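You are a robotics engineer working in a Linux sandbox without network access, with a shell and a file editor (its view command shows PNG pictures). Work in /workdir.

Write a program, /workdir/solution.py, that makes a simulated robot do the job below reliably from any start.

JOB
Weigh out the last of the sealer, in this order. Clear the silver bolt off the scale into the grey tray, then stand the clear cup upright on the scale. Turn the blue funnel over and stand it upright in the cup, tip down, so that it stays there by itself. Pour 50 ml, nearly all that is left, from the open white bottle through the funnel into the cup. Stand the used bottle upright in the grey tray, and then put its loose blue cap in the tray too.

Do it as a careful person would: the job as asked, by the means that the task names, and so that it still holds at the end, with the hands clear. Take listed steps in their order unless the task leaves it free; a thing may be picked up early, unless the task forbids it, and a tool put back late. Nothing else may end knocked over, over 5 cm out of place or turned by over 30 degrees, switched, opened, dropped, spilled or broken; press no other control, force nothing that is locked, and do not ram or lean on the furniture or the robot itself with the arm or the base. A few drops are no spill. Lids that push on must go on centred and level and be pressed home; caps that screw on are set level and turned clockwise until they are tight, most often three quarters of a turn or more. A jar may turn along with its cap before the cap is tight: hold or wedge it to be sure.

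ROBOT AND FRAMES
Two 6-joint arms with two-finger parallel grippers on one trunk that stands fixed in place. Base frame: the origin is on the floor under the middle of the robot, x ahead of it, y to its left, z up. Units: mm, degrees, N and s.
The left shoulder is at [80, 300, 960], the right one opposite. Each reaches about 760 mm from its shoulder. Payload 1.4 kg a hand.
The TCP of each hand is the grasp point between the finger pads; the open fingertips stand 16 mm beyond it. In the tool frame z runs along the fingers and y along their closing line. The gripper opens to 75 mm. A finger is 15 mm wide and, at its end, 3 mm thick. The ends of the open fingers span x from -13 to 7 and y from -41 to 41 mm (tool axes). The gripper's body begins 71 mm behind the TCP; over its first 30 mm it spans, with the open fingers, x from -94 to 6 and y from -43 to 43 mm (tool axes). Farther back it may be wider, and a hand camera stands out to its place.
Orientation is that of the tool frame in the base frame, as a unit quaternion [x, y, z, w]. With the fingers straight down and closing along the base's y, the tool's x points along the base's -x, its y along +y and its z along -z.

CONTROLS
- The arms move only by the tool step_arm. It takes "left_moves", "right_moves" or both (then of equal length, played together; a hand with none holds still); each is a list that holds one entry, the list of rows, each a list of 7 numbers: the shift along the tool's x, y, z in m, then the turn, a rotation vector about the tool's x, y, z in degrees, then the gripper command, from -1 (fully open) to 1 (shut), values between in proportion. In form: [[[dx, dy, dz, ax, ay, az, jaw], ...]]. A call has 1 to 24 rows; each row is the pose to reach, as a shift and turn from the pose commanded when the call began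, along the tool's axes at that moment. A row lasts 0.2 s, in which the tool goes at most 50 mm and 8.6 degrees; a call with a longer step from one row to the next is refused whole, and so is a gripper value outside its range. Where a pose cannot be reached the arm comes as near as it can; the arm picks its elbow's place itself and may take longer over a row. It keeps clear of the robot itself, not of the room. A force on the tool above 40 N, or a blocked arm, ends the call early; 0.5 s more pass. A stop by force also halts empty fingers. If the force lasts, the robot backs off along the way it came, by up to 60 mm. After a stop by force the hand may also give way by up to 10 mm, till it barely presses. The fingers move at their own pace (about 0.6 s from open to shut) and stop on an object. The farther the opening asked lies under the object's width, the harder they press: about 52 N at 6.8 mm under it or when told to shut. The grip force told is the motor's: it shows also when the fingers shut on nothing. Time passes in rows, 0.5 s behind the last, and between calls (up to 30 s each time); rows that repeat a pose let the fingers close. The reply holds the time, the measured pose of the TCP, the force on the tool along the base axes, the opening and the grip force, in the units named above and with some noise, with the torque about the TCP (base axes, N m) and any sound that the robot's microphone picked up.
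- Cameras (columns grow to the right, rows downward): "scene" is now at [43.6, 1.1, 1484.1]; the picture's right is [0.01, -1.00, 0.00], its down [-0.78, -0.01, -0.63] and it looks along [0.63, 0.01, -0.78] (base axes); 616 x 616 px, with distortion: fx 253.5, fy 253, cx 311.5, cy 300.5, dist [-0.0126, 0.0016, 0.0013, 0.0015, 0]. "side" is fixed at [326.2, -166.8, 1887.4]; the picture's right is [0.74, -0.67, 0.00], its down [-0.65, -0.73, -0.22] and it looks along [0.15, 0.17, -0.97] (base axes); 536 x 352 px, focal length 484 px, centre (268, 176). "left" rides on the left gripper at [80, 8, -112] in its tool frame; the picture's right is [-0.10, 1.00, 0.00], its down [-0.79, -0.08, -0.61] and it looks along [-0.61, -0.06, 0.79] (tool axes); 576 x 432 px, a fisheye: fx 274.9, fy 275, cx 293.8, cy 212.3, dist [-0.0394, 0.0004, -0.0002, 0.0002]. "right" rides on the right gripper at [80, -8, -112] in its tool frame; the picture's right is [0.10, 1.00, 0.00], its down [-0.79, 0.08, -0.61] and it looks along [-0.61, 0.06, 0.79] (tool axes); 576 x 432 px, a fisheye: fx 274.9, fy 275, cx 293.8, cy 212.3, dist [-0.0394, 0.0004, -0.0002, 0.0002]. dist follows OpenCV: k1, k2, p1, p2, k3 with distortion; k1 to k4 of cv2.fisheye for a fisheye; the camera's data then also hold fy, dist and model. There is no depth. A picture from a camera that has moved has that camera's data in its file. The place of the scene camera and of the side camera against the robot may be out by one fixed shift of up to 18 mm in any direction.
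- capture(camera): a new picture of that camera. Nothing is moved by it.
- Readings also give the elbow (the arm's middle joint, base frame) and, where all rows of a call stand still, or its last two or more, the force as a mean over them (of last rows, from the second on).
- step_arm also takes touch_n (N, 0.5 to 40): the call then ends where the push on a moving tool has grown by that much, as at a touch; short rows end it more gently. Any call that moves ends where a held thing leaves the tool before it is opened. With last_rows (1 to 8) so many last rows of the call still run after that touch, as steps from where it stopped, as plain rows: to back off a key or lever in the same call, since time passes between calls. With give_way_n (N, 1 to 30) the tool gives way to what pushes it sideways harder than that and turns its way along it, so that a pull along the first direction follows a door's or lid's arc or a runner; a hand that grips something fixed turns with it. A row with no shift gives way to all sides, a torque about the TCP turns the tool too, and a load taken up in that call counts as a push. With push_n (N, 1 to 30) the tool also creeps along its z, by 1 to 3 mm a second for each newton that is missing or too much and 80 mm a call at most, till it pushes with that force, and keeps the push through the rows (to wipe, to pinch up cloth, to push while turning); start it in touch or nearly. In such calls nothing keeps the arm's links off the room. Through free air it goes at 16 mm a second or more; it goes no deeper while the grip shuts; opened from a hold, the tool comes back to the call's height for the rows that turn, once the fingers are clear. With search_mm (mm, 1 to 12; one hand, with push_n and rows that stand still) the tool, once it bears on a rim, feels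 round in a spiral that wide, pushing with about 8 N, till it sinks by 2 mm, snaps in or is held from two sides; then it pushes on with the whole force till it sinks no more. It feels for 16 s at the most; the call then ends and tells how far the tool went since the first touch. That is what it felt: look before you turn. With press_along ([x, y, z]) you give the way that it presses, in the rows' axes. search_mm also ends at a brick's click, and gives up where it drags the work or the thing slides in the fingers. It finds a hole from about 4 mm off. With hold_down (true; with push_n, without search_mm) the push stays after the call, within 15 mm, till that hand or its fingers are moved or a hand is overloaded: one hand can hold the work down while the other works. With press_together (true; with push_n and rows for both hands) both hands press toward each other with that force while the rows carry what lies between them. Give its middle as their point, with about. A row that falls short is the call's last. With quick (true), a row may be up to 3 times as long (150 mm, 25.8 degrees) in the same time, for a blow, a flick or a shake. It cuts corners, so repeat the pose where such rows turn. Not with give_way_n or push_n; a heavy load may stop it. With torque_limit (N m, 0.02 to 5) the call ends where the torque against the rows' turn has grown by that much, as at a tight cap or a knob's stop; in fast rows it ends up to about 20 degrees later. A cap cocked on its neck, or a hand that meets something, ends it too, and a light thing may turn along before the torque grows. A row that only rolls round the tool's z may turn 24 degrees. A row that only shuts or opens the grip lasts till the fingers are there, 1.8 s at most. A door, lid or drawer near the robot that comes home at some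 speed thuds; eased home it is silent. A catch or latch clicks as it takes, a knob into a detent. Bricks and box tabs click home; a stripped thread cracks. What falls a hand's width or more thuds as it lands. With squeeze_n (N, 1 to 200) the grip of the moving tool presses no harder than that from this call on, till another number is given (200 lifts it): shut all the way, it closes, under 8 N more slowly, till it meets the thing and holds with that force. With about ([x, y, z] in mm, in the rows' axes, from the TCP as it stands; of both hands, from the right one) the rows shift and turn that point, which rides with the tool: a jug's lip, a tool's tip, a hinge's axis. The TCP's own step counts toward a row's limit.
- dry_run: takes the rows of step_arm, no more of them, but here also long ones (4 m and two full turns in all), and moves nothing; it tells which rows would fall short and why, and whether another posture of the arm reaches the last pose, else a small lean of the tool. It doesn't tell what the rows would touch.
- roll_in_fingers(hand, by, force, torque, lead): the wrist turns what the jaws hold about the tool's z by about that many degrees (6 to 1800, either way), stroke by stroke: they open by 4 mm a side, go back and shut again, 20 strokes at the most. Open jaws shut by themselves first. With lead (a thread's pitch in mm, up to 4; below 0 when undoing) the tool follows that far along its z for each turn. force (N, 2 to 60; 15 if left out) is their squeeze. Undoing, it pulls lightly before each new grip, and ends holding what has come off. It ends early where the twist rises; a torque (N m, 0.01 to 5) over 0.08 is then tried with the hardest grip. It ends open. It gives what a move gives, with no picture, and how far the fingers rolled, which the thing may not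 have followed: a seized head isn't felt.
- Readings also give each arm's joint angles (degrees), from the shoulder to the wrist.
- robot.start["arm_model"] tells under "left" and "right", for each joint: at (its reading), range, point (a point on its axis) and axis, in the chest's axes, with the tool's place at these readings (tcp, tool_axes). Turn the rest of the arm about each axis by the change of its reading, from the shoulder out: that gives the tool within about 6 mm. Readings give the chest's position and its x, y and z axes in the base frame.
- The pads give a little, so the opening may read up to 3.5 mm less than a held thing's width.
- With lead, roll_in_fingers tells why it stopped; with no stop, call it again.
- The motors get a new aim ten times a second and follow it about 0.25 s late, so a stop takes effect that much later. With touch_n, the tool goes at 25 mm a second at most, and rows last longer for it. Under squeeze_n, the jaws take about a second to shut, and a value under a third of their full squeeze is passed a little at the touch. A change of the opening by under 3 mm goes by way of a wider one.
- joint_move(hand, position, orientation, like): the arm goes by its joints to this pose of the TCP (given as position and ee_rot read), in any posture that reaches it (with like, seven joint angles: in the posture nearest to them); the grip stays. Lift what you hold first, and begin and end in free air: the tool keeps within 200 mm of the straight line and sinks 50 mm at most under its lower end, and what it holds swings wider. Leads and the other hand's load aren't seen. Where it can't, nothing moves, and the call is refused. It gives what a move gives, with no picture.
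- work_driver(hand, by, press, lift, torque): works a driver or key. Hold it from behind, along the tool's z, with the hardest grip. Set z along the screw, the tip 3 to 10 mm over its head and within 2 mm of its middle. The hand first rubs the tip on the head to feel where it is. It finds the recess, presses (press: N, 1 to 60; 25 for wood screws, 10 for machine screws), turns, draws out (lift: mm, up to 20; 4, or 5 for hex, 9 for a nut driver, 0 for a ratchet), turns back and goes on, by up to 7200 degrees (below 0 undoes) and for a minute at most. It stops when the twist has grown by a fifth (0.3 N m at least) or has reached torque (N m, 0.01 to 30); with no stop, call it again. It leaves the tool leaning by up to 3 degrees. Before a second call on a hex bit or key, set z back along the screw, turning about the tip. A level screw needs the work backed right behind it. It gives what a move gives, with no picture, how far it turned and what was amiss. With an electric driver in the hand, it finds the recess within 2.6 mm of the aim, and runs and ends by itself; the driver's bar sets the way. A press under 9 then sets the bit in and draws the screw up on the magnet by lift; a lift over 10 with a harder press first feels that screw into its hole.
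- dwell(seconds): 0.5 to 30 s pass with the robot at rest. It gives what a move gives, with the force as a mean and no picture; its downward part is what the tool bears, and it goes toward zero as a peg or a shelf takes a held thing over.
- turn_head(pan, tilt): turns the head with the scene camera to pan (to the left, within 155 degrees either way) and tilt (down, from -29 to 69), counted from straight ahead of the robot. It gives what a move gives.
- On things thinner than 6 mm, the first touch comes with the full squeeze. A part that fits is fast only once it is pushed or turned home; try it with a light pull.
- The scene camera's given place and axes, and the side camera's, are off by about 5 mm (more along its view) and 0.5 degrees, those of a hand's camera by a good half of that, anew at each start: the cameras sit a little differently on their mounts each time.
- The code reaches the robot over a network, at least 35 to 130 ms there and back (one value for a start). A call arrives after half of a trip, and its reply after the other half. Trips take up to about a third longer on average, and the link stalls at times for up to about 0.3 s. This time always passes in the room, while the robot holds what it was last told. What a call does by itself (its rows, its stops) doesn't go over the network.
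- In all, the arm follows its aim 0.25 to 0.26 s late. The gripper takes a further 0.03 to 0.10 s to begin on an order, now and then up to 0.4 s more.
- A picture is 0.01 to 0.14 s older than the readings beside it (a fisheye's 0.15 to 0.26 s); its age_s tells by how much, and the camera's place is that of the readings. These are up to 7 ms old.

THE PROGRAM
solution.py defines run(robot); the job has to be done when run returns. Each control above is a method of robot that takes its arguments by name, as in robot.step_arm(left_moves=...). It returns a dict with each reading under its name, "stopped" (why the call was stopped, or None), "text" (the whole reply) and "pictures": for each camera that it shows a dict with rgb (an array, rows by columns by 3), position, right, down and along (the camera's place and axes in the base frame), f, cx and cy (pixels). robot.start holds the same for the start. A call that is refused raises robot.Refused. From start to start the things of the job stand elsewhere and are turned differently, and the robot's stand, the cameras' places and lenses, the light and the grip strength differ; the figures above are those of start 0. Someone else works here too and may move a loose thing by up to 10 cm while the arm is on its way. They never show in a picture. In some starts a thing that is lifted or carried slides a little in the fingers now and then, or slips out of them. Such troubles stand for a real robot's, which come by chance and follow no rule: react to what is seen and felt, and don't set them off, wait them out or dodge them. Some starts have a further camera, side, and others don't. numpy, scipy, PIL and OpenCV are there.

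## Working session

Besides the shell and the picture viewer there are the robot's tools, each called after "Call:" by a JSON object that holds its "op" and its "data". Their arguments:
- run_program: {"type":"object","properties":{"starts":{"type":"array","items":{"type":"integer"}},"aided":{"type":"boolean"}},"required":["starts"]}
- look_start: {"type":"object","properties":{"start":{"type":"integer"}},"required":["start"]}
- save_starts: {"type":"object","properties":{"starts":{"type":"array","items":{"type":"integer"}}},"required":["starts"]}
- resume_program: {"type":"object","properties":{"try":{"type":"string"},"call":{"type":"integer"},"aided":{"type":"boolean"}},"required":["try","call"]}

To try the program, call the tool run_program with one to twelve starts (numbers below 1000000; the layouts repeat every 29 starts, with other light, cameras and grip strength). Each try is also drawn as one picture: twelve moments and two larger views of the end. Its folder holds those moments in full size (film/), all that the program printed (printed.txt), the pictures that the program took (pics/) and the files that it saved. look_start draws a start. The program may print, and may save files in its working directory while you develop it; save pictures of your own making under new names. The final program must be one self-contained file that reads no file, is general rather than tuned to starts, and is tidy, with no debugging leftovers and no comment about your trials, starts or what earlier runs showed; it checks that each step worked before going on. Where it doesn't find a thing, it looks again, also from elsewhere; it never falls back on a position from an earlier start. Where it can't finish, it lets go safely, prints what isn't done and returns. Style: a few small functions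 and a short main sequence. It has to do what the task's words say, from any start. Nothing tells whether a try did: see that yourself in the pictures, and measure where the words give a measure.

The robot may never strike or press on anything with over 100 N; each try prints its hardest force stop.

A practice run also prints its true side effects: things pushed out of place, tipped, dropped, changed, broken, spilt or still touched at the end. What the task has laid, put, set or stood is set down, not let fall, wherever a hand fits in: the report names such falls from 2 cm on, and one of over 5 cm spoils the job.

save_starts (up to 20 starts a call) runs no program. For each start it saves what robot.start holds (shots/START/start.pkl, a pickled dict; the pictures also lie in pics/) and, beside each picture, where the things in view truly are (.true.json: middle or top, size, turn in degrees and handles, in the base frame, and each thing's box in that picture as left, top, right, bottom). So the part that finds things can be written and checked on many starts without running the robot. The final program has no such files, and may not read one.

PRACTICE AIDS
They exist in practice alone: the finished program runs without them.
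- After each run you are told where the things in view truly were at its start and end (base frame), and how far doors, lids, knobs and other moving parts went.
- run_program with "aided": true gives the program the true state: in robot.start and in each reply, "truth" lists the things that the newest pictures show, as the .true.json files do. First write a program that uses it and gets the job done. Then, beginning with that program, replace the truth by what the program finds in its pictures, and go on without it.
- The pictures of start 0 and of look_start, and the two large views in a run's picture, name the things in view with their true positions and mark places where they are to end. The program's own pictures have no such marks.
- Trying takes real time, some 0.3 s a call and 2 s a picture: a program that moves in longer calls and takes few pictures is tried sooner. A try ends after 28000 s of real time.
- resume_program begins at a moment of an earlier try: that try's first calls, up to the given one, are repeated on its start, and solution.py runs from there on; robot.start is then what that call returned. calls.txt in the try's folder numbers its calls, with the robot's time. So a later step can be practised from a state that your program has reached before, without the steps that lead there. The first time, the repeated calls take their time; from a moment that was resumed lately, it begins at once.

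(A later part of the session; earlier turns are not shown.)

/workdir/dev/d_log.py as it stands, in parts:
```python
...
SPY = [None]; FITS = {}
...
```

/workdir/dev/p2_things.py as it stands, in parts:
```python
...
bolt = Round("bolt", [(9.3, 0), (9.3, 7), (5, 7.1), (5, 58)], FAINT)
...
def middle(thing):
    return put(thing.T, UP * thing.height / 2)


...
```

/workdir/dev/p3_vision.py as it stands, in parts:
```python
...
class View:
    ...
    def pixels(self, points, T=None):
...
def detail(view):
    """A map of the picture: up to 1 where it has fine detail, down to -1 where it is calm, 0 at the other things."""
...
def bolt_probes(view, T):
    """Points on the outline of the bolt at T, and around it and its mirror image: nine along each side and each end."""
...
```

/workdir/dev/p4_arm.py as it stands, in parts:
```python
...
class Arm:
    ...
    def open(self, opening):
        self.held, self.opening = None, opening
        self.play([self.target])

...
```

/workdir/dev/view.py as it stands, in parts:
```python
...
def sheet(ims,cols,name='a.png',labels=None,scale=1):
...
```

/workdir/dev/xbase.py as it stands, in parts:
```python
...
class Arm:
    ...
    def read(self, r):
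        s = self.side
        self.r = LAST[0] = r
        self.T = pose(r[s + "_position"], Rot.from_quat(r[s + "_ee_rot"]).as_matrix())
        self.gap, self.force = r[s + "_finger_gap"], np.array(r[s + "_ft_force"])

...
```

```bash
cd /workdir/dev; cat p6_task.py
```

```text
# ---------------------------------------------------------------- picking and placing

TOP_MERIT = 250


def backed(T, mm):
    return T @ pose((0, 0, -mm))


def merit(arm, T, gap, load=None, ignore=(), ways=()):
    """How good a tool pose is for reach and for room, with the shifts that lead to it; below 0 it will not do."""
    poses = [T] + [moved(T, way) for way in ways]
    reach, room = min(arm.slack(T) - 3, *map(arm.slack, poses[1:] + [moved(T, UP * 50)])), 15
    for P in poses:
        if min(reach, room) >= 0:
            room = min(room, arm.room(P, gap, load, ignore, landing=True) - 5)
    return -1 if min(reach, room) < 0 else TOP_MERIT - max(12 - reach, 0) - (15 - room) ** 2 / 5


def best(options, what):
    """The option with the highest merit among (merit, option)."""
    value, option = max(options, key=lambda x: x[0], default=(-1, None))
    if value < 0:
        raise Trouble(f"no room or no reach {what}")
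    return option


Grip = namedtuple("Grip", "cost T opening widths standoff")


def grips(arm, thing):
    """Ways to take a thing at rest."""
    x, y, _ = place = middle(thing)
    floor, ahead = floor_at(place), arm.heading(place)
    if thing is bolt:
        along = bearing(thing.T[:3, 2])
        x, y, _ = put(thing.T, UP * 26)
        return [Grip(abs(pitch - 60) / 5 + abs(skew) + 12 * (side % 2),
                     pose((*(place[:2] if side % 2 else (x, y)), floor + 19), aim(along + 90 * side + skew, pitch)),
                     *((75, (50, 62)) if side % 2 else (36, (5, 21))), 45)
                for side in range(4) for pitch in range(42, 80, 6) for skew in ((0,) if side % 2 else (-15, 0, 15))]
    height, pitches, opening, widths, standoff = {
        cup: (48, (55, 50, 60, 45, 65, 40), 75, (52, 70), 65), funnel: (98, (40, 45, 35, 50, 30), 45, (7, 18), 60),
        bottle: (75, (26, 22, 30, 34), 75, (58, 69), 65), cap: (18, (66, 74, 58, 82, 50), 60, (27, 36), 45)}[thing]
    return [Grip(2 * rank + abs(swing) / 10, pose((x, y, floor + height), aim(ahead + swing, pitch)), opening, widths, standoff)
            for rank, pitch in enumerate(pitches) for swing in range(-60, 61, 15)]


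def landing(arm, thing, grip, width, spots):
    """The best (merit, pose of the thing) for putting a thing held by grip down at one of spots, each (cost, place)."""
    heading, gap = bearing((resting(thing, spots[0][1], 0) @ grip)[:3, 2]), release_gap(width)
    options = [(cost + abs(swing) / 10, resting(thing, place, arm.heading(place) + swing - heading))
               for cost, place in spots for swing in range(-75, 76, 15)]
    found = (-1, thing.T)
    for cost, P in sorted(((cost + crowding(thing, P), P) for cost, P in options), key=lambda x: x[0]):
        T = P @ grip
        value = TOP_MERIT
        if value - cost > found[0]:
            value = merit(arm, T, gap, (thing, grip), ways=[UP * 30, UP * 60])
        if value - cost > found[0]:
            value = min(value, merit(arm, backed(T, 55), gap, ignore=[thing], ways=[25 * T[:3, 2]]))
            found = max(found, (value - cost, P), key=lambda x: x[0])
    return found


def choose_grip(arm, thing, spots=None):
    """The best grip for a thing, such that it can then be put down at one of spots."""
    options = sorted(((merit(arm, g.T, g.opening, ignore=[thing], ways=[-g.standoff * g.T[:3, 2]]) - g.cost, g)
                      for g in grips(arm, thing)), key=lambda x: -x[0])
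    options = [(value, g) for value, g in options if value >= 0]
    if spots:
        kinds = {(round(g.T[2, 2], 2), g.opening): (value, g) for value, g in options[::-1]}
        ends = [(value, landing(arm, thing, inv(thing.T) @ g.T, np.mean(g.widths), spots(arm, thing))[0], g) for value, g in kinds.values()]
        options = [(value + end, g) for value, end, g in ends if end >= 0]
    return best(options, f"for the {arm.side} hand to move the {thing.name}")


def release_gap(width):
    return min(width + 14, 75)


def pick(bench, arm, thing, spots=None):
    """Take a thing, looking again and again on the way in case it is no longer where it was."""
    for _ in range(4):
        grip, was = choose_grip(arm, thing, spots), middle(thing)
        relative, before = inv(thing.T) @ grip.T, backed(grip.T, grip.standoff)
        arm.opening = grip.opening
        for move in (lambda: arm.travel(moved(before, UP * max(60, .7 * thing.height))), lambda: arm.glide(before),
                     lambda: arm.settle(thing.T @ relative, 3)):
            move()
            bench.look(arm, thing)
            if size(middle(thing) - was) > 12:
                break
        else:
            arm.settle(thing.T @ relative)
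            arm.close_on(thing, grip.widths, SQUEEZE[thing])
            arm.glide(moved(arm.target, UP * 30), 10)
            return
    raise Trouble(f"the {thing.name} keeps moving")


SQUEEZE = {bolt: 35, cup: 20, funnel: 35, bottle: 35, cap: 25}


def set_down(bench, arm, spots, *watched):
    """Put what the hand holds down at the best of its spots, let go, draw back and see that it is there."""
    thing = arm.held
    for looks in range(4):
        T = best([landing(arm, thing, arm.grip, arm.gap, spots(arm, thing))], f"to put the {thing.name} down") @ arm.grip
        above = moved(T, UP * 60)
        if looks and (size(between(arm.T, above)) < (15, 10)).all():
            break
        arm.travel(above)
        bench.look(arm, *watched)
    arm.glide(above)
    arm.settle(moved(T, UP * 10), 2)
    arm.glide(moved(T, -UP), 5)
    arm.open(release_gap(arm.gap))
    thing.T = resting(thing, middle(thing), bearing(thing.T[:3, 2 if thing is bolt else 0]))
    arm.glide(backed(arm.target, 55))
    arm.glide(moved(arm.target, UP * 40))
    bench.look(arm, thing)


TRAY_GRID = np.array(list(product(range(-65, 66, 13), range(-39, 40, 13), [0])))
TRAY_PLAN = {}


def rehearse(arm, thing, places):
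    """Imagine a thing put down at the best of these places in the tray, and tell the merit of that."""
    holds = [arm.grip] if arm.held is thing else {round(g.T[2, 2], 2): inv(thing.T) @ g.T for g in grips(arm, thing)}.values()
    spots = [(0, put(tray.T, place)) for place in places]
    value, thing.T = max((landing(arm, thing, hold, 2 * thing.radius(10), spots) for hold in holds), key=lambda x: x[0])
    return value


def share_tray(arm):
    """Plan the places in the tray that leave most room to put down the bottle and, beside it, the cap."""
    was, top = (bottle.T, cap.T), 0
    for place in product((-50, 50, -38, 38, -13, 13), (-24, 24), [0]):
        value = rehearse(arm, bottle, [place])
        if value + TOP_MERIT > top + 3:
            value += rehearse(arm, cap, [p for p in TRAY_GRID if size(p - place) > 80 and not (p % 26).any()])
            if value > top:
                top = value
                TRAY_PLAN.update({thing: put(inv(tray.T), thing.T[:3, 3]) for thing in (bottle, cap)})
        bottle.T, cap.T = was


def crowding(thing, T):
    """How much the bolt at T would be in the way of the things that go into the tray after it."""
    gaps = [size((put(T, thing.skin) - put(tray.T, place))[:, :2]).min() for place in TRAY_PLAN.values() if thing is bolt]
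    return sum(min(max(52 - gap, 0) ** 2 / 5, 80) for gap in gaps)


def tray_spots(arm, thing):
    weight = 1 if thing is bottle else .1
    return [(weight * size(place - TRAY_PLAN.get(thing, place)), put(tray.T, place)) for place in TRAY_GRID]


def pan_spots(arm, thing):
    """The cup goes about in the middle of the pan; the bolt to its near right, where either hand can reach it."""
    return [(0, put(scale.T, (35, -35, 0) if thing is bolt else (12, 4, 0)))]


def bench_spots(arm, thing):
    """Places on the bare bench, the better the nearer they are to the front of the scale."""
    places = [np.array([x, y, BENCH]) for x in range(340, 580, 40) for y in range(-280, 281, 40)]
    return [(size(place - put(scale.T, (0, -170, 0))) / 4, place) for place in places
            if not (on_top(scale, place, -60) or on_top(tray, place, -60))]


def take(bench, arm, thing, spots=None):
    """Get a thing into a hand; where that cannot reach it, it is first put within reach."""
    if not bench.holder(thing) and not can_move(arm, thing, spots):
        helper = arm if can_move(arm, thing, bench_spots) else arm.other
        relay = pan_spots if thing is bolt and on_top(scale, middle(bolt)) else bench_spots
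        pick(bench, helper, thing, relay)
        set_down(bench, helper, relay)
        bench.park()
    if not bench.holder(thing):
        pick(bench, arm, thing, spots)
    return bench.holder(thing)


def can_move(arm, thing, spots):
    try:
        return bool(choose_grip(arm, thing, spots))
    except Trouble:
        return False


# ---------------------------------------------------------------- the steps of the job

def stow(bench, thing):
    set_down(bench, take(bench, bench.right, thing, tray_spots), tray_spots, tray)


def clear_bolt(bench):
    share_tray(bench.right)
    stow(bench, bolt)


def stow_bottle(bench):
    share_tray(bench.right)
    stow(bench, bottle)


def stow_cap(bench):
    stow(bench, cap)


def stand_cup(bench):
    set_down(bench, take(bench, bench.left, cup, pan_spots), pan_spots, scale)


PINCH = pose((51, 0, 11), turn("y", -32) @ turn("z", -90) @ turn("y", -38))


def pass_funnel(bench):
    """The left hand, holding the spout, turns the funnel's mouth to the right hand, which pinches the rim."""
    left, right = bench.arms
    offers = [pose((470, 90, 990), aim(-105, -170, spin)) @ pose(-UP * 50) @ left.grip for spin in range(0, 360, 10)]
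    left.travel(max(offers, key=left.slack))
    bench.look(left)
    pinch = max((pose(axes=turn("z", a)) @ PINCH for a in range(40, 321, 10)), key=lambda P: right.slack(funnel.T @ P))
    right.opening = 36
    right.travel(backed(funnel.T @ pinch, 60))
    for standoff in (40, 0):
        bench.look(right)
        right.settle(backed(funnel.T @ pinch, standoff), 2)
    right.close_on(funnel, (2, 12), SQUEEZE[funnel])
    left.open(45)
    left.glide(backed(left.target, 60))
    bench.look(right)
    bench.park()


def seat_funnel(bench):
    """Stand the funnel's tip in the middle of the cup and let its cone lean on the cup's rim, toward its tab."""
    arm = bench.right
    tools = {yaw: seated(yaw, 7, yaw) @ arm.grip for yaw in range(0, 360, 10)}
    yaw = best([(merit(arm, T, 30, ignore=[funnel], ways=[UP * 85]) + arm.slack(T) / 10, yaw) for yaw, T in tools.items()],
               "to put the funnel in the cup")
    arm.travel(moved(tools[yaw], UP * 95))
    for height in (80, 7):
        bench.look(arm, cup)
        arm.settle(moved(seated(yaw, 7, yaw) @ arm.grip, UP * height), 2.5)
    bench.look(arm, cup)
    arm.settle(moved(seated(yaw, 7, yaw) @ arm.grip, UP * 5), 1)
    arm.glide(moved(arm.target, -UP * 5), 3)
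    arm.open(22)
    arm.glide(backed(arm.target, 50), 8)
    funnel.lost = True
    search(funnel, [bench.look(arm)], [middle(cup)])


def stand_funnel(bench):
    if take(bench, bench.left, funnel) is bench.left:
        pass_funnel(bench)
    seat_funnel(bench)


def tip(axes, by):
    """A bottle's axes after tipping it further by so many degrees."""
    return Rotation.from_rotvec(turn("z", bearing(axes[:, 2]))[:, 1] * by, degrees=True).as_matrix() @ axes


def pouring(arm, axes, height):
    """Tool pose that holds the bottle with these axes and its mouth this high over the funnel's."""
    return pose(funnel.T[:3, 3] + UP * height, axes) @ pose(-UP * (bottle.height + 8)) @ arm.grip


def plan_pour(arm):
    """The axes of the level bottle, and the least height of its mouth, that leave the arm free to tip it."""
    options = []
    for swing, spin in product(range(50, 151, 10), range(-110, -29, 10)):
        level = aim(arm.heading(middle(funnel)) + swing, 0, spin - bearing(arm.grip[:3, 2]))
        for height in range(45, 100, 10):
            poses = [pouring(arm, tip(level, by), height + lift) for by, lift in ((22, 0), (10, 0), (-2, 0), (-25, 45))]
            reach = min(map(arm.slack, poses))
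            if reach > 2 and min(arm.room(T, arm.gap, (bottle, arm.grip)) for T in poses) > 15:
                options.append((100 - height + 2 * min(reach, 10), (level, height)))
                break
    return best(options, "to pour")


def weigh(bench, weights):
    """Read the scale with the pouring hand's camera or, failing that, from several places with the other hand's."""
    left, right = bench.arms
    grams = read_display(bench.look(right), weights)
    spot = put(scale.T, (*DISPLAY, scale.height))
    lookouts = [pose(spot + shift, aim(heading, 62)) for *shift, heading in ((-30, 150, 60, -40), (-90, 170, 110, -25), (-20, 210, 130, -50))]
    for T in sorted(lookouts, key=lambda T: size(between(left.T, T)[0]) > 25):
        if grams is None and merit(left, T, left.gap) >= 0:
            left.travel(T)
            grams = read_display(bench.look(left), weights)
    if grams is None:
        raise Trouble("the scale's display is not legible")
    return grams


def pour(bench):
    """Tip the bottle step by step, in ever smaller steps, till the scale has gained the dose."""
    arm = take(bench, bench.right, bottle, tray_spots)
    bench.look(arm)
    level, height = plan_pour(arm)
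    print("pour", bearing(level[:, 2]) - arm.heading(middle(funnel)), height)
    arm.travel(pouring(arm, tip(level, -25), height + 45))
    bench.look(arm, cup, funnel)
    arm.settle(pouring(arm, tip(level, -4), height), 3)
    try:
        for _ in range(25):
            grams = weigh(bench, range(130))
            bench.tare = grams if bench.tare is None else bench.tare
            bench.poured = grams - bench.tare
            if bench.poured >= DOSE - 1 or tilt(bottle.T) > 122:
                break
            by = np.clip((DOSE - bench.poured) / 7, .7, 3)
            arm.glide(pouring(arm, tip((arm.target @ inv(arm.grip))[:3, :3], by), height))
            bench.robot.dwell(seconds=1.5)
    finally:
        arm.follow([arm.target, pouring(arm, tip(level, -2), height), pouring(arm, tip(level, -25), height + 45)], 15)
    print("poured", bench.poured)


DOSE = 50


def to_do(bench):
    """The steps that are not done, in their order, going by what was last seen."""
    def rests(thing, box):
        return not (thing.lost or box.lost or bench.holder(thing)) and on_top(box, middle(thing))

    steps = [("clear the bolt into the tray", clear_bolt, rests(bolt, tray)),
             ("stand the cup on the scale", stand_cup, rests(cup, scale) and tilt(cup.T) < 10),
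             ("stand the funnel in the cup", stand_funnel, rests(funnel, scale) and tilt(funnel.T) > 160),
             (f"pour {DOSE} ml", pour, bench.poured >= DOSE - 2),
             ("stand the bottle in the tray", stow_bottle, rests(bottle, tray) and tilt(bottle.T) < 10),
             ("put the cap in the tray", stow_cap, rests(cap, tray))]
    return [(words, step) for words, step, done in steps if not done]


def attempt(bench, step, tries=1):
    """Do a step and tell whether it went through; after a mishap, free the empty hands and lift both clear."""
    for _ in range(tries):
        try:
            step(bench)
            return True
        except (Trouble, bench.robot.Refused) as trouble:
            print("Trouble:", trouble)
        for arm in bench.arms:
            for move in (arm.view, arm.draw_back):
                with suppress(Trouble, bench.robot.Refused):
                    move()
    return False


def work(bench):
    """Look the bench over and do the first step that is not done, till none is left."""
    for _ in range(14):
        bench.survey()
        if not to_do(bench):
            return
        attempt(bench, to_do(bench)[0][1])


def let_go(bench):
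    for arm in bench.arms:
        if arm.held:
            set_down(bench, arm, bench_spots)
    bench.park()


def run(robot):
    bench = Bench(robot)
    if attempt(bench, Bench.wake, 2):
        attempt(bench, work, 3)
        attempt(bench, let_go, 2)
    for words, _ in to_do(bench):
        print("Not done:", words)
```

```bash
cd /workdir/dev; cat d_log.py build.py w1.py rp.py ov.py; cat mock.py m2.py
```

```text
# ================================================================ development only
import pickle, traceback, time, base64, builtins
np.set_printoptions(precision=1, suppress=True, linewidth=200)
NAMES = {scale: 'kitchen scale', tray: 'scrap tray', funnel: 'funnel', bottle: 'laminate sealer bottle', cap: 'lid', cup: 'mixing cup', bolt: 'bolt'}
SPY = [None]; FITS = {}
LOUD = [False]
def trace(*a):
    with open('trace.txt', 'a') as f: builtins.print('[%d]' % (len(SPY[0].log) - 1 + SPY[0].first), *a, file=None if LOUD[0] else f)
def print(*a):
    trace(*a)
    if a[0] not in ('read', 'pour') and not LOUD[0]: builtins.print('[%d]' % (len(SPY[0].log) - 1 + SPY[0].first), *a)
class Spy:
    def __init__(s, robot):
        s.r, s.start, s.Refused, s.log, s.truth, s.first = robot, robot.start, robot.Refused, [('start', {}, dict(robot.start))], {}, 0
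        s.all = {t['name']: t for t in robot.start.get('truth') or []}
    def __getattr__(s, name):
        def f(**k):
            try: r = getattr(s.r, name)(**k)
            except s.Refused as e:
                print('REFUSED', name, e); raise
            s.log.append((name, k, dict(r)))
            for t in r.get('truth') or []:
                o = s.all.get(t['name']); s.all[t['name']] = t
                if o and t['name'] in NAMES.values() and abs(np.r_[np.subtract(o['centre'], t['centre']), o['tilt'] - t['tilt']]).max() > 1: trace('      true', t['name'], np.array(t['centre']), 'tilt', t['tilt'], 'yaw', t['yaw'])
            if name == 'capture': s.truth = {t['name']: t for t in r.get('truth') or []}
            if r.get('stopped'): print('STOP', r['stopped'])
            elif 'sound' in r.get('text', '') or 'heard' in r.get('text', ''): print('SOUND', [l for l in r['text'].splitlines() if 'sound' in l or 'heard' in l])
            return r
        return f
def OFFSET():
    t = SPY[0].all.get('kitchen scale'); return middle(scale) - t['centre'] if t and scale.T is not None else np.zeros(3)
_locate = locate
def locate(t, views, places):
    f = _locate(t, views, places); tt = SPY[0].all.get(NAMES[t])
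    trace('locate', t.name, len(views), len(places), '%.2f' % f, tt and put(t.T, (10.5 * (t is funnel), 0, t.height / 2)) - tt['centre'] - OFFSET(), tt and t is bolt and round((bearing(t.T[:3, 2]) - tt['yaw'] + 90) % 360 - 90))
    return f
def overlay(v, k=1.5):
    im = cv2.resize(v.lens["rgb"], None, fx=k, fy=k, interpolation=cv2.INTER_CUBIC)
    for t in known():
        rows, _ = in_sight(v, t)
        if not len(rows): continue
        uv, n, off, w = nearest_edges(v, rows, 1.3)
        for u, x in zip((uv + .5) * k - .5, w): cv2.circle(im, tuple(np.round(u).astype(int)), 1, (0, 200, 0) if x > .4 else (255, 0, 0), -1)
    return im
def report(view, tag):
    n = len(SPY[0].log) - 1 + SPY[0].first
    cv2.imwrite('ov_%03d.jpg' % n, overlay(view)[:, :, ::-1])
    out = []; FITS[n] = (view.T, np.packbits(view.open), {t.name: t.T for t in known()})
    for t in known():
        f, sh = support([view], t); tt = SPY[0].truth.get(NAMES[t])
        if sh > .1: out.append('%s %.2f/%.1f' % (t.name[:3], f, sh) + (' (%.0f %.0f %.0f)' % tuple(put(t.T, (10.5 * (t is funnel), 0, t.height / 2)) - tt['centre'] - OFFSET()) + (' t%.0f/%.0f' % (tilt(t.T), tt['tilt']) if t is not bolt and (tt['tilt'] or tilt(t.T) > .5) else '') if tt else ''))
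    trace(tag, '; '.join(out))
_look = Bench.look
def look_(self, arm, *a, **k):
    view = _look(self, arm, *a, **k)
    report(view, 'look %s err %s %s gap %.1f' % (arm.side[0], *between(arm.reading, arm.T), arm.gap))
    return view
Bench.look = look_
def dump_state(bench, name):
    st = dict(things={t.name: t.T for t in [*THINGS, *MACHINES]}, lost={t.name: t.lost for t in THINGS}, plan={t.name: p for t, p in TRAY_PLAN.items()}, bench={k: v for k, v in vars(bench).items() if k not in ('robot', 'left', 'right', 'arms')},
              arms=[{k: (v.name if isinstance(v, Thing) else v) for k, v in vars(a).items() if k not in ('robot', 'other')} for a in bench.arms], call=len(SPY[0].log) - 1 + SPY[0].first, step=name)
    pickle.dump(st, open('state_%s.pkl' % name, 'wb')); pickle.dump(st, open('state_%d.pkl' % st['call'], 'wb'))
    trace('==', name, 'cpu %.0f' % time.process_time())
def load_state(robot, st):
    bench = Bench.__new__(Bench); bench.robot = robot; vars(bench).update(st['bench'])
    bench.arms = bench.left, bench.right = Arm.__new__(Arm), Arm.__new__(Arm)
    by = {t.name: t for t in [*THINGS, *MACHINES]}
    for n, T in st['things'].items():
        if n in by: by[n].T = T
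    for n, l in st['lost'].items(): by[n].lost = l
    TRAY_PLAN.update({by[n]: p for n, p in st['plan'].items()})
    for a, o, d in zip(bench.arms, bench.arms[::-1], st['arms']):
        vars(a).update(d); a.robot, a.other, a.held = robot, o, by.get(d['held'])
    return bench
def spied(f):
    def g(bench, *a, **k):
        dump_state(bench, f.__name__); return f(bench, *a, **k)
    g.__name__, g.__doc__ = f.__name__, f.__doc__
    return g
for _n in 'clear_bolt stand_cup stand_funnel seat_funnel pour stow_bottle stow_cap'.split():
    if _n in globals(): globals()[_n] = spied(globals()[_n])
_run = run
RESUME = None
def run(robot):
    spy = SPY[0] = Spy(robot)
    try:
        if RESUME:
            st = pickle.loads(base64.b64decode(RESUME[0])); spy.first = st['call']; bench = load_state(spy, st)
            for n in RESUME[1]: globals()[n](bench)
        else: _run(spy)
    except Exception: builtins.print(traceback.format_exc())
    finally:
        for _, _, r in spy.log:
            for p in (r.get('pictures') or {}).values():
                if isinstance(p['rgb'], np.ndarray) and p['rgb'].ndim == 3: p['rgb'] = cv2.imencode('.png', p['rgb'])[1]
        pickle.dump(spy.log, open('log.pkl', 'wb')); pickle.dump((spy.first, FITS), open('fits.pkl', 'wb'))
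        print('end cpu %.0f' % time.process_time())
import sys,glob,base64
s=''.join(open(f).read() for f in sorted(glob.glob('/workdir/dev/p[0-9]_*.py')))
a=sys.argv[1:]
if a!=['final']:
    s+=open('/workdir/dev/d_log.py').read()
    if a:
        r,_,n=a[0].partition('.')
        st=open(glob.glob(f'/workdir/runs/{int(r):03d}_start{n or "*"}/state_{a[1]}.pkl')[0],'rb').read()
        import pickle; print('call',pickle.loads(st)['call'])
        steps=[x for x in a[2:] if not x.endswith('.py')] or a[1:2]
        for x in a[2:]:
            if x.endswith('.py'): s+=open(x).read()
        s+=f'\nRESUME = ({base64.b64encode(st)!r}, {steps!r})\n'
open('/workdir/solution.py','w').write(s)
# replays the pictures of a logged run through wake and look, whatever the moves were
exec(open('rp.py').read())
class Pics:
    class Refused(Exception): pass
    def __init__(s,L): s.L,s.i,s.start=L,0,L[0][2]
    def nxt(s): return next((j for j in range(s.i+1,len(s.L)) if s.L[j][0]=='capture'),None)
    def dwell(s,**k): return next(r for n,_,r in s.L[s.nxt()::-1] if 'left_position' in r)
    step_arm=turn_head=dwell
    def capture(s,camera):
        if camera=='scene' and s.L[s.nxt() or 0][1].get('camera')!='scene': return s.top
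        s.i=s.nxt(); assert s.L[s.i][1]['camera']==camera
        if camera=='scene': s.top=s.L[s.i][2]
        SPY[0].first=s.i-len(SPY[0].log); return s.L[s.i][2]
Arm.follow=lambda s,*a:s.note(s.robot.dwell())
for run in sys.argv[1:]:
    for t in THINGS: t.T,t.lost=None,True
    replay(run); P=Pics(load(run)); SPY[0]=Spy(P); b=Bench(SPY[0]); builtins.print('RUN',run); t0=time.time(); b.wake(); builtins.print('wake %.0fs'%(time.time()-t0))
    while P.nxt():
        c=P.L[P.nxt()][1]['camera']
        for a in b.arms: a.note(P.dwell())
        if c=='scene': b.overview(); continue
        arm=getattr(b,c); T0=arm.T
        try: b.look(arm,*[t for t in THINGS[2:] if size(middle(t)-put(arm.T,UP*50))<100 and in_sight.__call__ and t in (bolt,)])
        except Trouble as e: builtins.print(e)
        builtins.print('      innovation',*between(T0,arm.T))
    builtins.print('bias',b.left.bias,b.right.bias,'%.0fs'%(time.time()-t0))
# replay helper: exec(open('rp.py').read())
import glob,sys,os
exec(compile(''.join(open(f).read() for f in sorted(glob.glob('/workdir/dev/p[0-9]_*.py'))+['/workdir/dev/d_log.py']),'sol','exec'))
from view import sheet
from tr import truth
def rundir(run):
    r,_,st=str(run).partition('.'); return glob.glob(f'/workdir/runs/{int(r):03d}_start{st or "*"}')[0]
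def load(run):
    L=pickle.load(open(rundir(run)+'/log.pkl','rb'))
    for _,_,r in L:
        for p in (r.get('pictures') or {}).values():
            if p['rgb'].ndim<3: p['rgb']=cv2.imdecode(p['rgb'],1)
    return L
class End(Exception): pass
class Replay:
    class Refused(Exception): pass
    def __init__(s,L,i=0): s.L,s.i,s.start=L,i,L[0][2]
    def __getattr__(s,name):
        def f(**k):
            s.i+=1
            if s.i>=len(s.L) or s.L[s.i][0]!=name: raise End((s.i,name))
            return s.L[s.i][2]
        return f
def replay(run):
    os.makedirs('/tmp/rp',exist_ok=True); os.chdir('/tmp/rp')
    LOUD[0]=True; SPY[0]=Spy(Replay(load(run))); return SPY[0]
def tpose(t):
    T=pose([*t["centre"][:2], t["foot_top_z"][0]], turn("z", t["yaw"])) @ pose([-10.5 * (t["name"] == "funnel"), 0, 0])
    return T@pose((-29,0,8.5),turn('y',90)) if t['name']=='bolt' else T
import sys,glob,cv2
from view import sheet
r,_,st=sys.argv[1].partition('.')
d=glob.glob(f'/workdir/runs/{int(r):03d}_start{st or "*"}')[0]
ns=[int(x) for x in sys.argv[2:]]
c=3 if len(ns)>4 else 2
sheet([cv2.imread(f'{d}/ov_{n:03d}.jpg')[:,:,::-1] for n in ns],min(c,len(ns)),labels=ns,scale=.66 if c==3 else .9)
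import glob,sys,time
exec(compile(''.join(open(f).read() for f in sorted(glob.glob('p[0-9]_*.py'))),'sol','exec'))
from tr import *
np.set_printoptions(precision=0,suppress=True,linewidth=200)
NAMES={scale:'kitchen scale',tray:'scrap tray',funnel:'funnel',bottle:'laminate sealer bottle',cap:'lid',cup:'mixing cup',bolt:'bolt'}
def tpose(t):
    T=pose([*t["centre"][:2], t["foot_top_z"][0]], turn("z", t["yaw"])) @ pose([-10.5 * (t["name"] == "funnel"), 0, 0])
    return T@pose((-29,0,8.5),turn('y',90)) if t['name']=='bolt' else T
class Mock:
    class Refused(Exception): pass
    def __init__(s,n):
        s.start=start(n); s.n=n; s.T={c:pose(s.start[c+'_position'],Rotation.from_quat(s.start[c+'_ee_rot']).as_matrix()) for c in ('left','right')}; s.gap={'left':75,'right':75}; s.calls=0; s.rows=0; s.minslack=99
    def reply(s):
        r={'stopped':None,'text':''}
        for c,T in s.T.items(): r.update({c+'_position':T[:3,3].copy(),c+'_ee_rot':Rotation.from_matrix(T[:3,:3]).as_quat(),c+'_finger_gap':s.gap[c]})
        return r
    def step_arm(s,left_moves=None,right_moves=None,**k):
        c='left' if left_moves else 'right'; rows=np.array((left_moves or right_moves)[0]); T0=P=s.T[c]; s.calls+=1; s.rows+=len(rows)
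        for r in rows:
            T=T0@moved(np.eye(4),r[:3]*1000,r[3:6]); d,a=between(P,T); assert size(d)<50 and size(a)<8.6,(d,a); P=T
            arm=getattr(B[0],c); sl=arm.slack(T)
            if sl<-1: print('   slack',c,sl,T[:3,3])
            if arm.held is bottle and hasattr(s,'tilts'): s.tilts.append(tilt(T@inv(arm.grip)))
        s.T[c]=T; s.gap[c]=(1-r[6])*37.5 if r[6]<1 else s.gap[c]
        return s.reply()
    def dwell(s,seconds): return s.reply()
    def turn_head(s,**k): return s.reply()
B=[None]
def wake(self):
    B[0]=self
    for arm in self.arms: arm.follow([arm.T, moved(arm.T, UP * 45, (0, -4, 0)), pose((*arm.T[:2, 3], 1060), aim(0, 65)), self.rest_pose(arm)], 35)
    tt=truth(self.robot.n)
    for t in THINGS: t.T,t.lost=tpose(tt[NAMES[t]]),False
    for box, offset in MACHINES.items(): box.T = pose(scale.T[:3, 3] + offset)
Bench.wake=wake; Bench.look=lambda s,a,*w:None; search=lambda t,*a:setattr(t,'lost',False); Bench.survey=lambda s:s.park(); Bench.overview=lambda s:None; Arm.view=lambda s:None
def read_display(view,w):
    o=[]
    for arm in B[0].arms:
        v=View(arm.robot.start['pictures'][arm.side]); v.T=arm.T@arm.mount; arm.unveil(v)
        d=Box('d',(0,0,0),[frame(48,20,1,18,ANY,DISPLAY)]); d.T=scale.T; e=v.T[:3,3]-put(scale.T,(*DISPLAY,18))
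        o.append((in_sight(v,d,[funnel,bottle])[1],size(e),np.degrees(np.arcsin(e[2]/size(e)))))
    ok=[x for x in o if x[0]>.99 and x[1]<400]
    g=int(42+np.interp(tilt(bottle.T),[94.5,98,101,104,107,116],[0,25,38,47,52,59]))
    if not ok or g>=91: OUT.append('L%.1f/%.0f/%.0f R%.1f/%.0f/%.0f'%(*o[0],*o[1]))
    return g if ok else None
oc=Arm.close_on
def close_on(s,thing,widths,squeeze):
    s.robot.gap[s.side]=np.mean(widths); oc(s,thing,widths,squeeze); OUT.append(f'{s.side[0]}:{thing.name} p{tilt(s.T)-90:.0f} w{s.gap:.0f} r{s.room(s.T,s.gap,ignore=[thing],landing=True):.0f} s{s.slack(s.T):.0f}')
Arm.close_on=close_on
oo=Arm.open
def open_(s,o):
    t=s.held; oo(s,o)
    if t: OUT.append(f'-> r{s.room(s.T,s.gap,ignore=[t],landing=True):.0f} s{s.slack(s.T):.0f}'+(str(put(inv(tray.T),middle(t))[:2]) if on_top(tray,middle(t)) else '')+';')
Arm.open=open_
if __name__=='__main__':
  import builtins
  for n in eval(sys.argv[1]):
    OUT=[]; print=lambda *a:OUT.append(' '.join(str(round(x)) if isinstance(x,float) else str(x) for x in a)) if a[0]!='==' else None
    m=Mock(n); t0=time.time()
    try: run(m)
    except Trouble as e: OUT.append('TROUBLE '+str(e))
    builtins.print(n,' '.join(OUT),m.calls,m.rows,'%.0fs'%(time.time()-t0),flush=True)
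exec(open('mock.py').read().split("if __name__")[0])
import builtins
for n in eval(sys.argv[1]):
    rng=np.random.default_rng(n); b=Bench(Mock(n%29)); b.wake(); o=[]; t0=time.time()
    for arm in b.arms:
        T0=Mock(n%29).T[arm.side]; W=[T0, moved(T0, UP * 45, (0, -4, 0)), pose((*T0[:2, 3], 1060), aim(0, 65)),b.rest_pose(arm)]
        rs=[arm.room(moved(A,*k*np.array(between(A,C))),75) for A,C in zip(W,W[1:]) for k in np.linspace(0,1,12)]
        if min(rs)<30: o.append('wake %.0f/%.0f'%(rs[0],min(rs)))
    if n>=29:
        for t in (tray,bolt,bottle,cap):
            m=middle(t); T0=t.T
            while 1:
                t.T=resting(t,m+rng.uniform(-1,1,3)*(50 if t is tray else 70),bearing(T0[:3,0])+rng.uniform(-15,15) if t is tray else rng.uniform(0,360))
                pts=put(t.T,t.skin if t is not tray else frame(200,150,8,5,ANY)[:,:3])
                if all(x.distance(pts).min()>3 for x in (*THINGS,*list(MACHINES)[::2]) if x is not t and (t,x)!=(bolt,scale) and (t,x.name)!=(tray,'spindle')) and (t is tray or not on_top(tray,middle(t))) and (t is bolt)==on_top(scale,middle(t),15) and middle(t)[0]>290: break
    for t in (bolt,bottle,cap):
        try:
            arm=b.right
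            if t is bolt: share_tray(arm); o.append('%.0fs'%(time.time()-t0))
            if not can_move(arm,t,tray_spots):
                o.append('RELAY')
                h=arm if can_move(arm,t,bench_spots) else b.left; sp=pan_spots if t is bolt else bench_spots; g=choose_grip(h,t,sp); G=inv(t.T)@g.T
                t.T=landing(h,t,G,np.mean(g.widths),sp(h,t))[1]; o.append(h.side)
            g=choose_grip(arm,t,tray_spots); G=inv(t.T)@g.T; gap=release_gap(np.mean(g.widths))
            if t is bottle: arm.held,arm.grip=t,G; share_tray(arm); arm.held=None
            T=best([landing(arm,t,G,np.mean(g.widths),tray_spots(arm,t))],'')@G; r=arm.room(T,gap,(t,G),landing=True); r0=arm.room(g.T,g.opening,ignore=[t],landing=True); t.T=T@inv(G)
            o.append(f'{t.name} p{tilt(T)-90:.0f} w{g.opening} r{r0:.0f}>{r:.0f} s{arm.slack(g.T):.0f}>{arm.slack(T):.0f} {put(inv(tray.T),middle(t))[:2]}')
        except Trouble as e: o.append('TROUBLE '+t.name); break
        if t is bolt: cup.T=resting(cup,pan_spots(0,0)[0][1],0); funnel.T=seated(0,8,0)
    builtins.print(n,' '.join(o),'%.0fs'%(time.time()-t0),flush=True)
    if len(sys.argv)>2:
        arm=b.right; builtins.print('tray',tray.T[:2,3]-scale.T[:2,3],tray.T[:2,3],bearing(tray.T[:3,0]),arm.heading(middle(tray)),'bolt',bearing(bolt.T[:3,2]))
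        for y in range(39,-40,-13):
            row=[]
            for x in range(-65,66,13):
                bb=(-99,'')
                for p in (42,50,58,66,74,82):
                  for sw in range(-75,76,15):
                    pl=put(tray.T,(x,y,20.5)); T=pose(pl,aim(arm.heading(pl)+sw,p))
                    if arm.slack(T)<3 or arm.slack(moved(T,UP*60))<0: continue
                    P=[np.vstack(a) for a in zip(*(arm.parts(W,48) for W in (T,backed(T,30),backed(T,55))))]
                    d=min((t.distance(q).min(),t.name[:3]+str(i)) for t in (tray,bolt,bottle,*MACHINES,cup,funnel) for i,q in enumerate(P))
                    bb=max(bb,(d[0],d[1]+'/%d/%d'%(p,sw)))
                row.append('%3.0f %-11s'%bb)
            builtins.print(''.join(row))
```

```bash
cd /workdir/dev; export OMP_NUM_THREADS=1; (timeout 550 python3 w1.py 10.33 10.34 10.35 10.37 10.38 10.39 > /tmp/w1a.txt 2>&1 &) ; timeout 550 python3 w1.py 10.40 10.41 10.42 10.43 10.44 10.45 > /tmp/w1b.txt 2>&1; sleep 5; cat /tmp/w1a.txt /tmp/w1b.txt | grep -E "RUN|wake|locate bolt|bias|Error|sight" | cut -c1-200
```

```text
RUN 10.33
[8] locate bolt 3 4 0.51 [ 6.  43.  -0.5] 234
wake 10s
[11] locate bolt 1 9 0.48 [-0.  -3.  -0.5] 3
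[14] locate bolt 1 9 0.46 [-1.  -5.8 -0.5] -3
[24] locate bolt 1 9 0.46 [-0.9 -0.7 -0.5] 3
[27] locate bolt 1 9 0.51 [-0.   1.  -0.5] 3
bias [ 0.5  0.1  0.7  3.6  0.9  1.6 11.7 -2.3 -3.2  0.  -0.4  0. ] [ 0.  -0.1 -0.5 -0.2  0.2  4.2 -6.2 -4.8 -3.1 -0.1 -0.  -0. ] 16s
RUN 10.34
[8] locate bolt 3 4 0.85 [-0.1  1.1 -0.5] 179
wake 10s
[11] locate bolt 1 9 0.80 [-0.1 -2.9 -0.5] 2
[14] locate bolt 1 9 0.73 [ 0.1 -0.5 -0.5] 2
[24] locate bolt 1 9 0.72 [-3.6  4.4 -0.5] 2
[27] locate bolt 1 9 0.70 [-0.9  1.1 -0.5] 2
bias [ -0.3  -0.1  -0.5  -2.2  -1.5   3.4 -15.6  -2.7  -2.3   0.1  -0.4  -0. ] [  0.3   0.   -0.4  -2.7   2.7   2.1 -14.    5.   -2.5  -0.4  -0.5   0. ] 16s
RUN 10.35
[8] locate bolt 3 4 0.93 [ 0.   1.  -0.5] 1
wake 10s
[11] locate bolt 1 9 0.82 [-1.  -3.  -0.5] 1
[14] locate bolt 1 9 0.76 [ 0.3 -0.8 -0.5] 4
[24] locate bolt 1 9 0.68 [-2.6  2.6 -0.5] 4
[27] locate bolt 1 9 0.63 [-1.6  1.1 -0.5] 1
bias [ 0.3  0.2  0.6  2.7 -0.5 -0.8  6.6  1.7 -1.3  0.1 -0.5  0. ] [  0.1   0.2  -0.2  -2.2   0.2   1.8 -15.    3.8  -0.6  -0.4  -0.8  -0. ] 16s
RUN 10.37
[8] locate bolt 3 4 0.62 [ 0.8 -0.2 -0.5] 179
wake 10s
[11] locate bolt 1 9 0.73 [ 2.8 -1.2 -0.5] 5
[14] locate bolt 1 9 0.66 [-3.3 -3.4 -0.5] 2
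[24] locate bolt 1 9 0.59 [-1.1 -1.1 -0.5] -1
[27] locate bolt 1 9 0.68 [ 0.9 -0.4 -0.5] 2
bias [ 0.2  0.1 -0.4 -1.  -0.1  2.1 -8.3  2.9 -1.3  0.1 -0.3  0. ] [-0.1  0.3 -0.3 -0.5  0.3  4.  -8.2  2.8 -2.7 -0.2 -0.7 -0. ] 16s
RUN 10.38
[8] locate bolt 3 4 0.51 [-6.   3.  -0.5] 196
wake 11s
[18] locate bolt 1 9 0.55 [ 6.1  3.7 -0.5] 184
[21] locate bolt 1 9 0.50 [ 1.   2.8 -0.5] 187
bias [ -0.6  -0.   -0.2   1.9  -2.2   3.5  -1.3 -14.4  -1.5  -0.   -0.   -0. ] [  0.   -0.2  -0.2  -2.6  -0.2  -0.5 -16.3  -8.   -3.3  -0.1  -0.7  -0. ] 15s
RUN 10.39
[8] locate bolt 3 4 0.68 [-1.9  0.1 -0.5] 6
wake 11s
[11] locate bolt 1 9 0.58 [ 0.1  0.1 -0.5] 0
[14] locate bolt 1 9 0.32 [-12.1   0.6  -0.5] 6
the bolt is out of sight
[24] locate bolt 1 9 0.62 [ 0.   0.5 -0.5] 0
[27] locate bolt 1 9 0.36 [-0.4  1.4 -0.5] -6
bias [  0.3   0.3  -0.6  -2.9   0.6  -2.  -28.    5.9   0.4   0.3  -0.2   0. ] [  0.2  -0.1   0.4   0.1   1.    3.  -10.4   6.6  -1.3   0.1  -0.3   0. ] 18s
RUN 10.40
[8] locate bolt 3 4 0.45 [ 3.   1.  -0.5] 177
wake 10s
[11] locate bolt 1 9 0.52 [-2.   2.  -0.5] 0
[14] locate bolt 1 9 0.41 [-1.3  0.9 -0.5] 0
[24] locate bolt 1 9 0.58 [-2.   1.3 -0.5] 3
[27] locate bolt 1 9 0.48 [-2.4  3.  -0.5] 3
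bias [ 0.1  0.4 -0.2  2.8 -1.  -0.2 11.9 -0.7 -1.5  0.1 -0.4  0. ] [  0.9   0.   -0.7  -2.5   4.5   2.2 -10.5   7.5  -4.5  -0.2  -0.5   0. ] 18s
RUN 10.41
[8] locate bolt 3 4 0.44 [ 6.3 -1.3 -0.5] 182
wake 10s
[11] locate bolt 1 9 0.43 [ 2.3 -4.3 -0.5] 179
[14] locate bolt 1 9 0.40 [-2.7  0.2 -0.5] 194
[24] locate bolt 1 9 0.46 [ 1.6 -3.3 -0.5] 176
[27] locate bolt 1 9 0.43 [ 1.1 -2.5 -0.5] 173
bias [  0.8   0.4  -0.2  -0.    1.3  -0.1 -11.7  -1.4  -0.7   0.1  -0.4   0. ] [  0.2  -0.2  -0.6  -2.   -0.6   0.9 -17.9  -5.4  -0.8   0.1  -0.    0. ] 16s
RUN 10.42
[8] locate bolt 3 4 0.75 [-2.1 -0.9 -0.5] -7
wake 10s
[11] locate bolt 1 9 0.85 [-1.1 -2.9 -0.5] -1
[14] locate bolt 1 9 0.87 [-1.9 -0.6 -0.5] -4
[24] locate bolt 1 9 0.78 [-1.6  1.7 -0.5] 2
[27] locate bolt 1 9 0.70 [-1.7  3.1 -0.5] 2
bias [ -0.2   0.4  -0.5  -1.6  -0.6  -1.8 -11.2   3.2  -1.2   0.2  -0.5  -0. ] [-0.3  0.3 -0.3  0.5  0.7  3.9 -5.8  0.1 -4.8 -0.3 -0.9 -0. ] 16s
RUN 10.43
[8] locate bolt 3 4 0.70 [ 3.2  1.2 -0.5] 187
wake 9s
[11] locate bolt 1 9 0.57 [ 3.2  2.2 -0.5] 187
[14] locate bolt 1 9 0.51 [ 4.4  2.  -0.5] 187
[24] locate bolt 1 9 0.76 [ 1.9 -0.1 -0.5] 1
[27] locate bolt 1 9 0.58 [ 5.3  1.3 -0.5] 181
bias [ 1.1  0.1 -0.5  3.2  3.4 -0.3 -5.3  6.4 -5.1 -0.  -0.3  0. ] [ -0.1  -0.3  -0.7  -2.2   0.6  -3.3 -28.4   6.7  -3.2  -0.4  -0.4  -0. ] 15s
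RUN 10.44
[8] locate bolt 3 4 0.84 [-0.9  1.9 -0.5] -4
wake 10s
[14] locate bolt 1 9 0.60 [-2.9 -2.9 -0.5] 2
[24] locate bolt 1 9 0.85 [-2.8  2.9 -0.5] 2
[27] locate bolt 1 9 0.83 [-1.1  0.5 -0.5] 8
bias [  0.3   0.2  -0.3  -1.7  -0.3   2.1 -15.3   2.6  -2.    0.2  -0.5   0. ] [ -0.2  -0.7  -0.4  -4.4  -2.3  -0.6 -30.4   1.2  -4.5  -0.5  -0.7  -0. ] 15s
RUN 10.45
[8] locate bolt 3 4 0.84 [ 3.2 -2.8 -0.5] 181
wake 10s
[11] locate bolt 1 9 0.72 [-0.8 -1.8 -0.5] 7
[14] locate bolt 1 9 0.57 [-0.7 -3.5 -0.5] 7
[24] locate bolt 1 9 0.88 [-1.1  0.4 -0.5] 1
[27] locate bolt 1 9 0.82 [-1.8  1.2 -0.5] 1
bias [ 0.4  0.   0.6  6.4  0.1  0.6 19.  -4.3 -3.7  0.1 -0.   0. ] [-0.6 -0.   0.4  0.4 -1.2 -3.  -7.4  2.8 -2.7 -0.6 -0.6 -0. ] 17s
```

```bash
cd /workdir/dev; export OMP_NUM_THREADS=1; cat view.py; cat > w2.py <<'EOF'
src=open('w1.py').read()
head,tail=src.split("for run in sys.argv")
exec(head)
IM=[];LB=[]
_fb=fit_bolt
def fit_bolt(views,places):
    f=_fb(views,places)
    for v in views:
        c=v.pixels(middle(bolt)); k=3; r=60
        im=cv2.getRectSubPix(v.lens['rgb'],(2*r,2*r),tuple(map(float,c)))
        d=cv2.getRectSubPix(((detail(v)+1)*127).astype(np.uint8),(2*r,2*r),tuple(map(float,c)))
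        d=cv2.resize(np.dstack([d]*3),None,fx=2,fy=2); im=cv2.resize(im,None,fx=2,fy=2,interpolation=cv2.INTER_CUBIC)
        for i,u in enumerate((v.pixels(bolt_probes(v,bolt.T))-c+r)*2): cv2.circle(d,tuple(u.round().astype(int)),1,(255,0,0) if i<36 else (0,0,255),-1)
        IM.append(np.vstack([im,d])); LB.append('%d %.2f'%(len(SPY[0].log)-1+SPY[0].first,f))
    return f
exec("for run in sys.argv"+tail)
os.chdir('/workdir/dev'); sheet(IM,7,labels=LB,scale=1)
EOF
timeout 500 python3 w2.py 10.33 10.39 | grep -E "RUN|look" | cut -c1-260
```

```text
import pickle,cv2,numpy as np
def load(run): 
    import glob
    return pickle.load(open(glob.glob(f'/workdir/runs/{run:03d}_*/log.pkl')[0],'rb'))
def sheet(ims,cols,name='a.png',labels=None,scale=1):
    h=max(i.shape[0] for i in ims);w=max(i.shape[1] for i in ims)
    rows=-(-len(ims)//cols); S=np.zeros((rows*h,cols*w,3),np.uint8)
    for k,i in enumerate(ims):
        if i.ndim==2: i=np.dstack([i]*3)
        i=np.ascontiguousarray(i).copy()
        if labels: cv2.putText(i,str(labels[k]),(4,16),0,0.55,(255,255,0),2)
        S[k//cols*h:k//cols*h+i.shape[0],k%cols*w:k%cols*w+i.shape[1]]=i
    if scale!=1: S=cv2.resize(S,None,fx=scale,fy=scale,interpolation=cv2.INTER_AREA if scale<1 else cv2.INTER_CUBIC)
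    cv2.imwrite('/workdir/dev/'+name,S[:,:,::-1])
RUN 10.33
[11] look r err [-6.1 -2.8 -0. ] [ 2.   2.1 -3.2] gap 35.9 sca 0.75/0.6 (0 0 0); fun 0.80/1.0 (-0 1 1); cup 0.80/0.4 (-1 1 0); bol 0.48/1.0 (-0 -3 -0)
[14] look r err [-5.7 -2.8 -1. ] [ 2.1  2.2 -3.2] gap 35.9 sca 0.80/0.6 (0 0 0); fun 0.76/0.9 (-0 1 1); cup 0.66/0.3 (-1 1 0); bol 0.38/1.0 (-1 -6 -0)
[17] look r err [-5.5 -0.7 -0.7] [ 1.6  0.4 -4. ] gap 60.1 sca 0.81/0.7 (0 0 0); tra 0.92/0.2 (2 -2 1); fun 0.88/0.2 (1 1 1); bot 0.61/0.5 (1 -0 0); cap 0.79/1.0 (1 -0 0); cup 0.90/1.0 (-0 0 0)
[20] look r err [-5.8 -0.2  1.2] [ 4.3 -0.  -2. ] gap 74.9 sca 0.70/1.0 (0 0 0); tra 0.80/0.7 (3 -2 1); fun 0.76/0.9 (1 1 1); bot 0.55/0.4 (1 0 0); cup 0.77/0.8 (0 0 0); bol 0.34/1.0 (0 -6 -0)
[24] look l err [ -2.1  10.2 -10.4] [ 2.3  3.4 -0.8] gap 74.9 sca 0.84/0.4 (0 0 0); tra 0.74/0.9 (3 -3 1); bol 0.35/1.0 (-1 -1 -0)
[27] look l err [ -2.   11.3 -10.4] [ 2.5  3.3 -0.8] gap 74.9 sca 0.77/0.4 (0 0 0); tra 0.74/0.8 (2 -3 1); bol 0.33/1.0 (0 1 -0)
[30] look l err [ -4.    2.5 -11.7] [ 1.3  3.6 -1.2] gap 74.9 sca 0.73/0.9 (0 0 0); tra 0.80/1.0 (2 -3 1); fun 0.81/0.7 (1 0 1); bot 0.53/1.0 (1 -0 0); cap 0.83/1.0 (1 -1 0); cup 0.82/1.0 (-1 0 0); bol 0.49/0.8 (-0 1 -0)
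[33] look l err [ -3.1  -0.  -14.7] [ 0.6  3.9 -1.2] gap 44.9 sca 0.75/0.6 (0 0 0); tra 0.71/0.4 (2 -3 1); fun 0.76/0.6 (1 0 1); bol 0.43/1.0 (-0 1 -0)
RUN 10.39
[11] look r err [-8.7  4.9 -1.5] [ 0.9 -1.  -2.8] gap 36.0 sca 0.65/0.7 (0 0 0); tra 0.61/0.9 (-4 -1 1); fun 0.74/0.7 (1 -1 1); bot 0.56/0.7 (0 -0 0); bol 0.57/1.0 (-0 -0 -0)
[17] look r err [-12.2   4.9  -1.8] [-0.3  0.1 -2.9] gap 59.8 sca 0.85/0.8 (0 0 0); tra 0.49/0.5 (-3 -1 1); fun 0.64/0.2 (1 -0 1); bot 0.64/1.0 (0 0 0); cap 0.77/1.0 (1 -0 0); cup 0.95/0.8 (0 -0 0); bol 0.41/1.0 (-0 -0 -0)
[20] look r err [-12.2   6.6  -1.9] [ 2.1  0.7 -2. ] gap 74.9 sca 0.73/0.9 (0 0 0); tra 0.40/0.3 (-3 -1 1); fun 0.70/1.0 (1 0 1); bot 0.55/0.4 (1 1 0); cup 0.97/0.7 (0 0 0); bol 0.38/1.0 (0 0 -0)
[24] look l err [-15.3  -0.5   4.5] [-2.6 -2.4  1.6] gap 36.0 sca 0.67/0.9 (0 0 0); tra 0.65/0.9 (-4 -2 1); fun 0.76/0.8 (1 1 1); bot 0.58/1.0 (-0 0 0); cap 0.88/0.2 (0 0 0); bol 0.60/1.0 (-0 0 -0)
[27] look l err [-15.4  -0.5   5.3] [-2.5 -2.4  1.7] gap 36.0 sca 0.64/0.9 (0 0 0); tra 0.59/0.8 (-3 -2 1); fun 0.70/0.5 (1 1 1); bot 0.56/0.8 (-0 0 0); cap 0.86/0.5 (-0 0 0); bol 0.21/1.0 (-1 1 -0)
[30] look l err [-15.1  -0.1   8.8] [-2.3 -2.8  1.5] gap 74.9 sca 0.72/1.0 (0 0 0); tra 0.62/0.8 (-3 -2 1); fun 0.80/1.0 (1 1 1); bot 0.62/1.0 (0 0 0); cap 0.81/1.0 (-0 0 0); cup 0.76/1.0 (-0 0 0); bol 0.40/1.0 (-0 1 -0)
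[33] look l err [-16.8   3.2  11.7] [-1.9 -3.2  1.1] gap 45.1 sca 0.83/0.4 (0 0 0); tra 0.74/0.6 (-4 -2 1); fun 0.75/0.2 (1 0 1); bol 0.29/1.0 (-1 1 -0)
```

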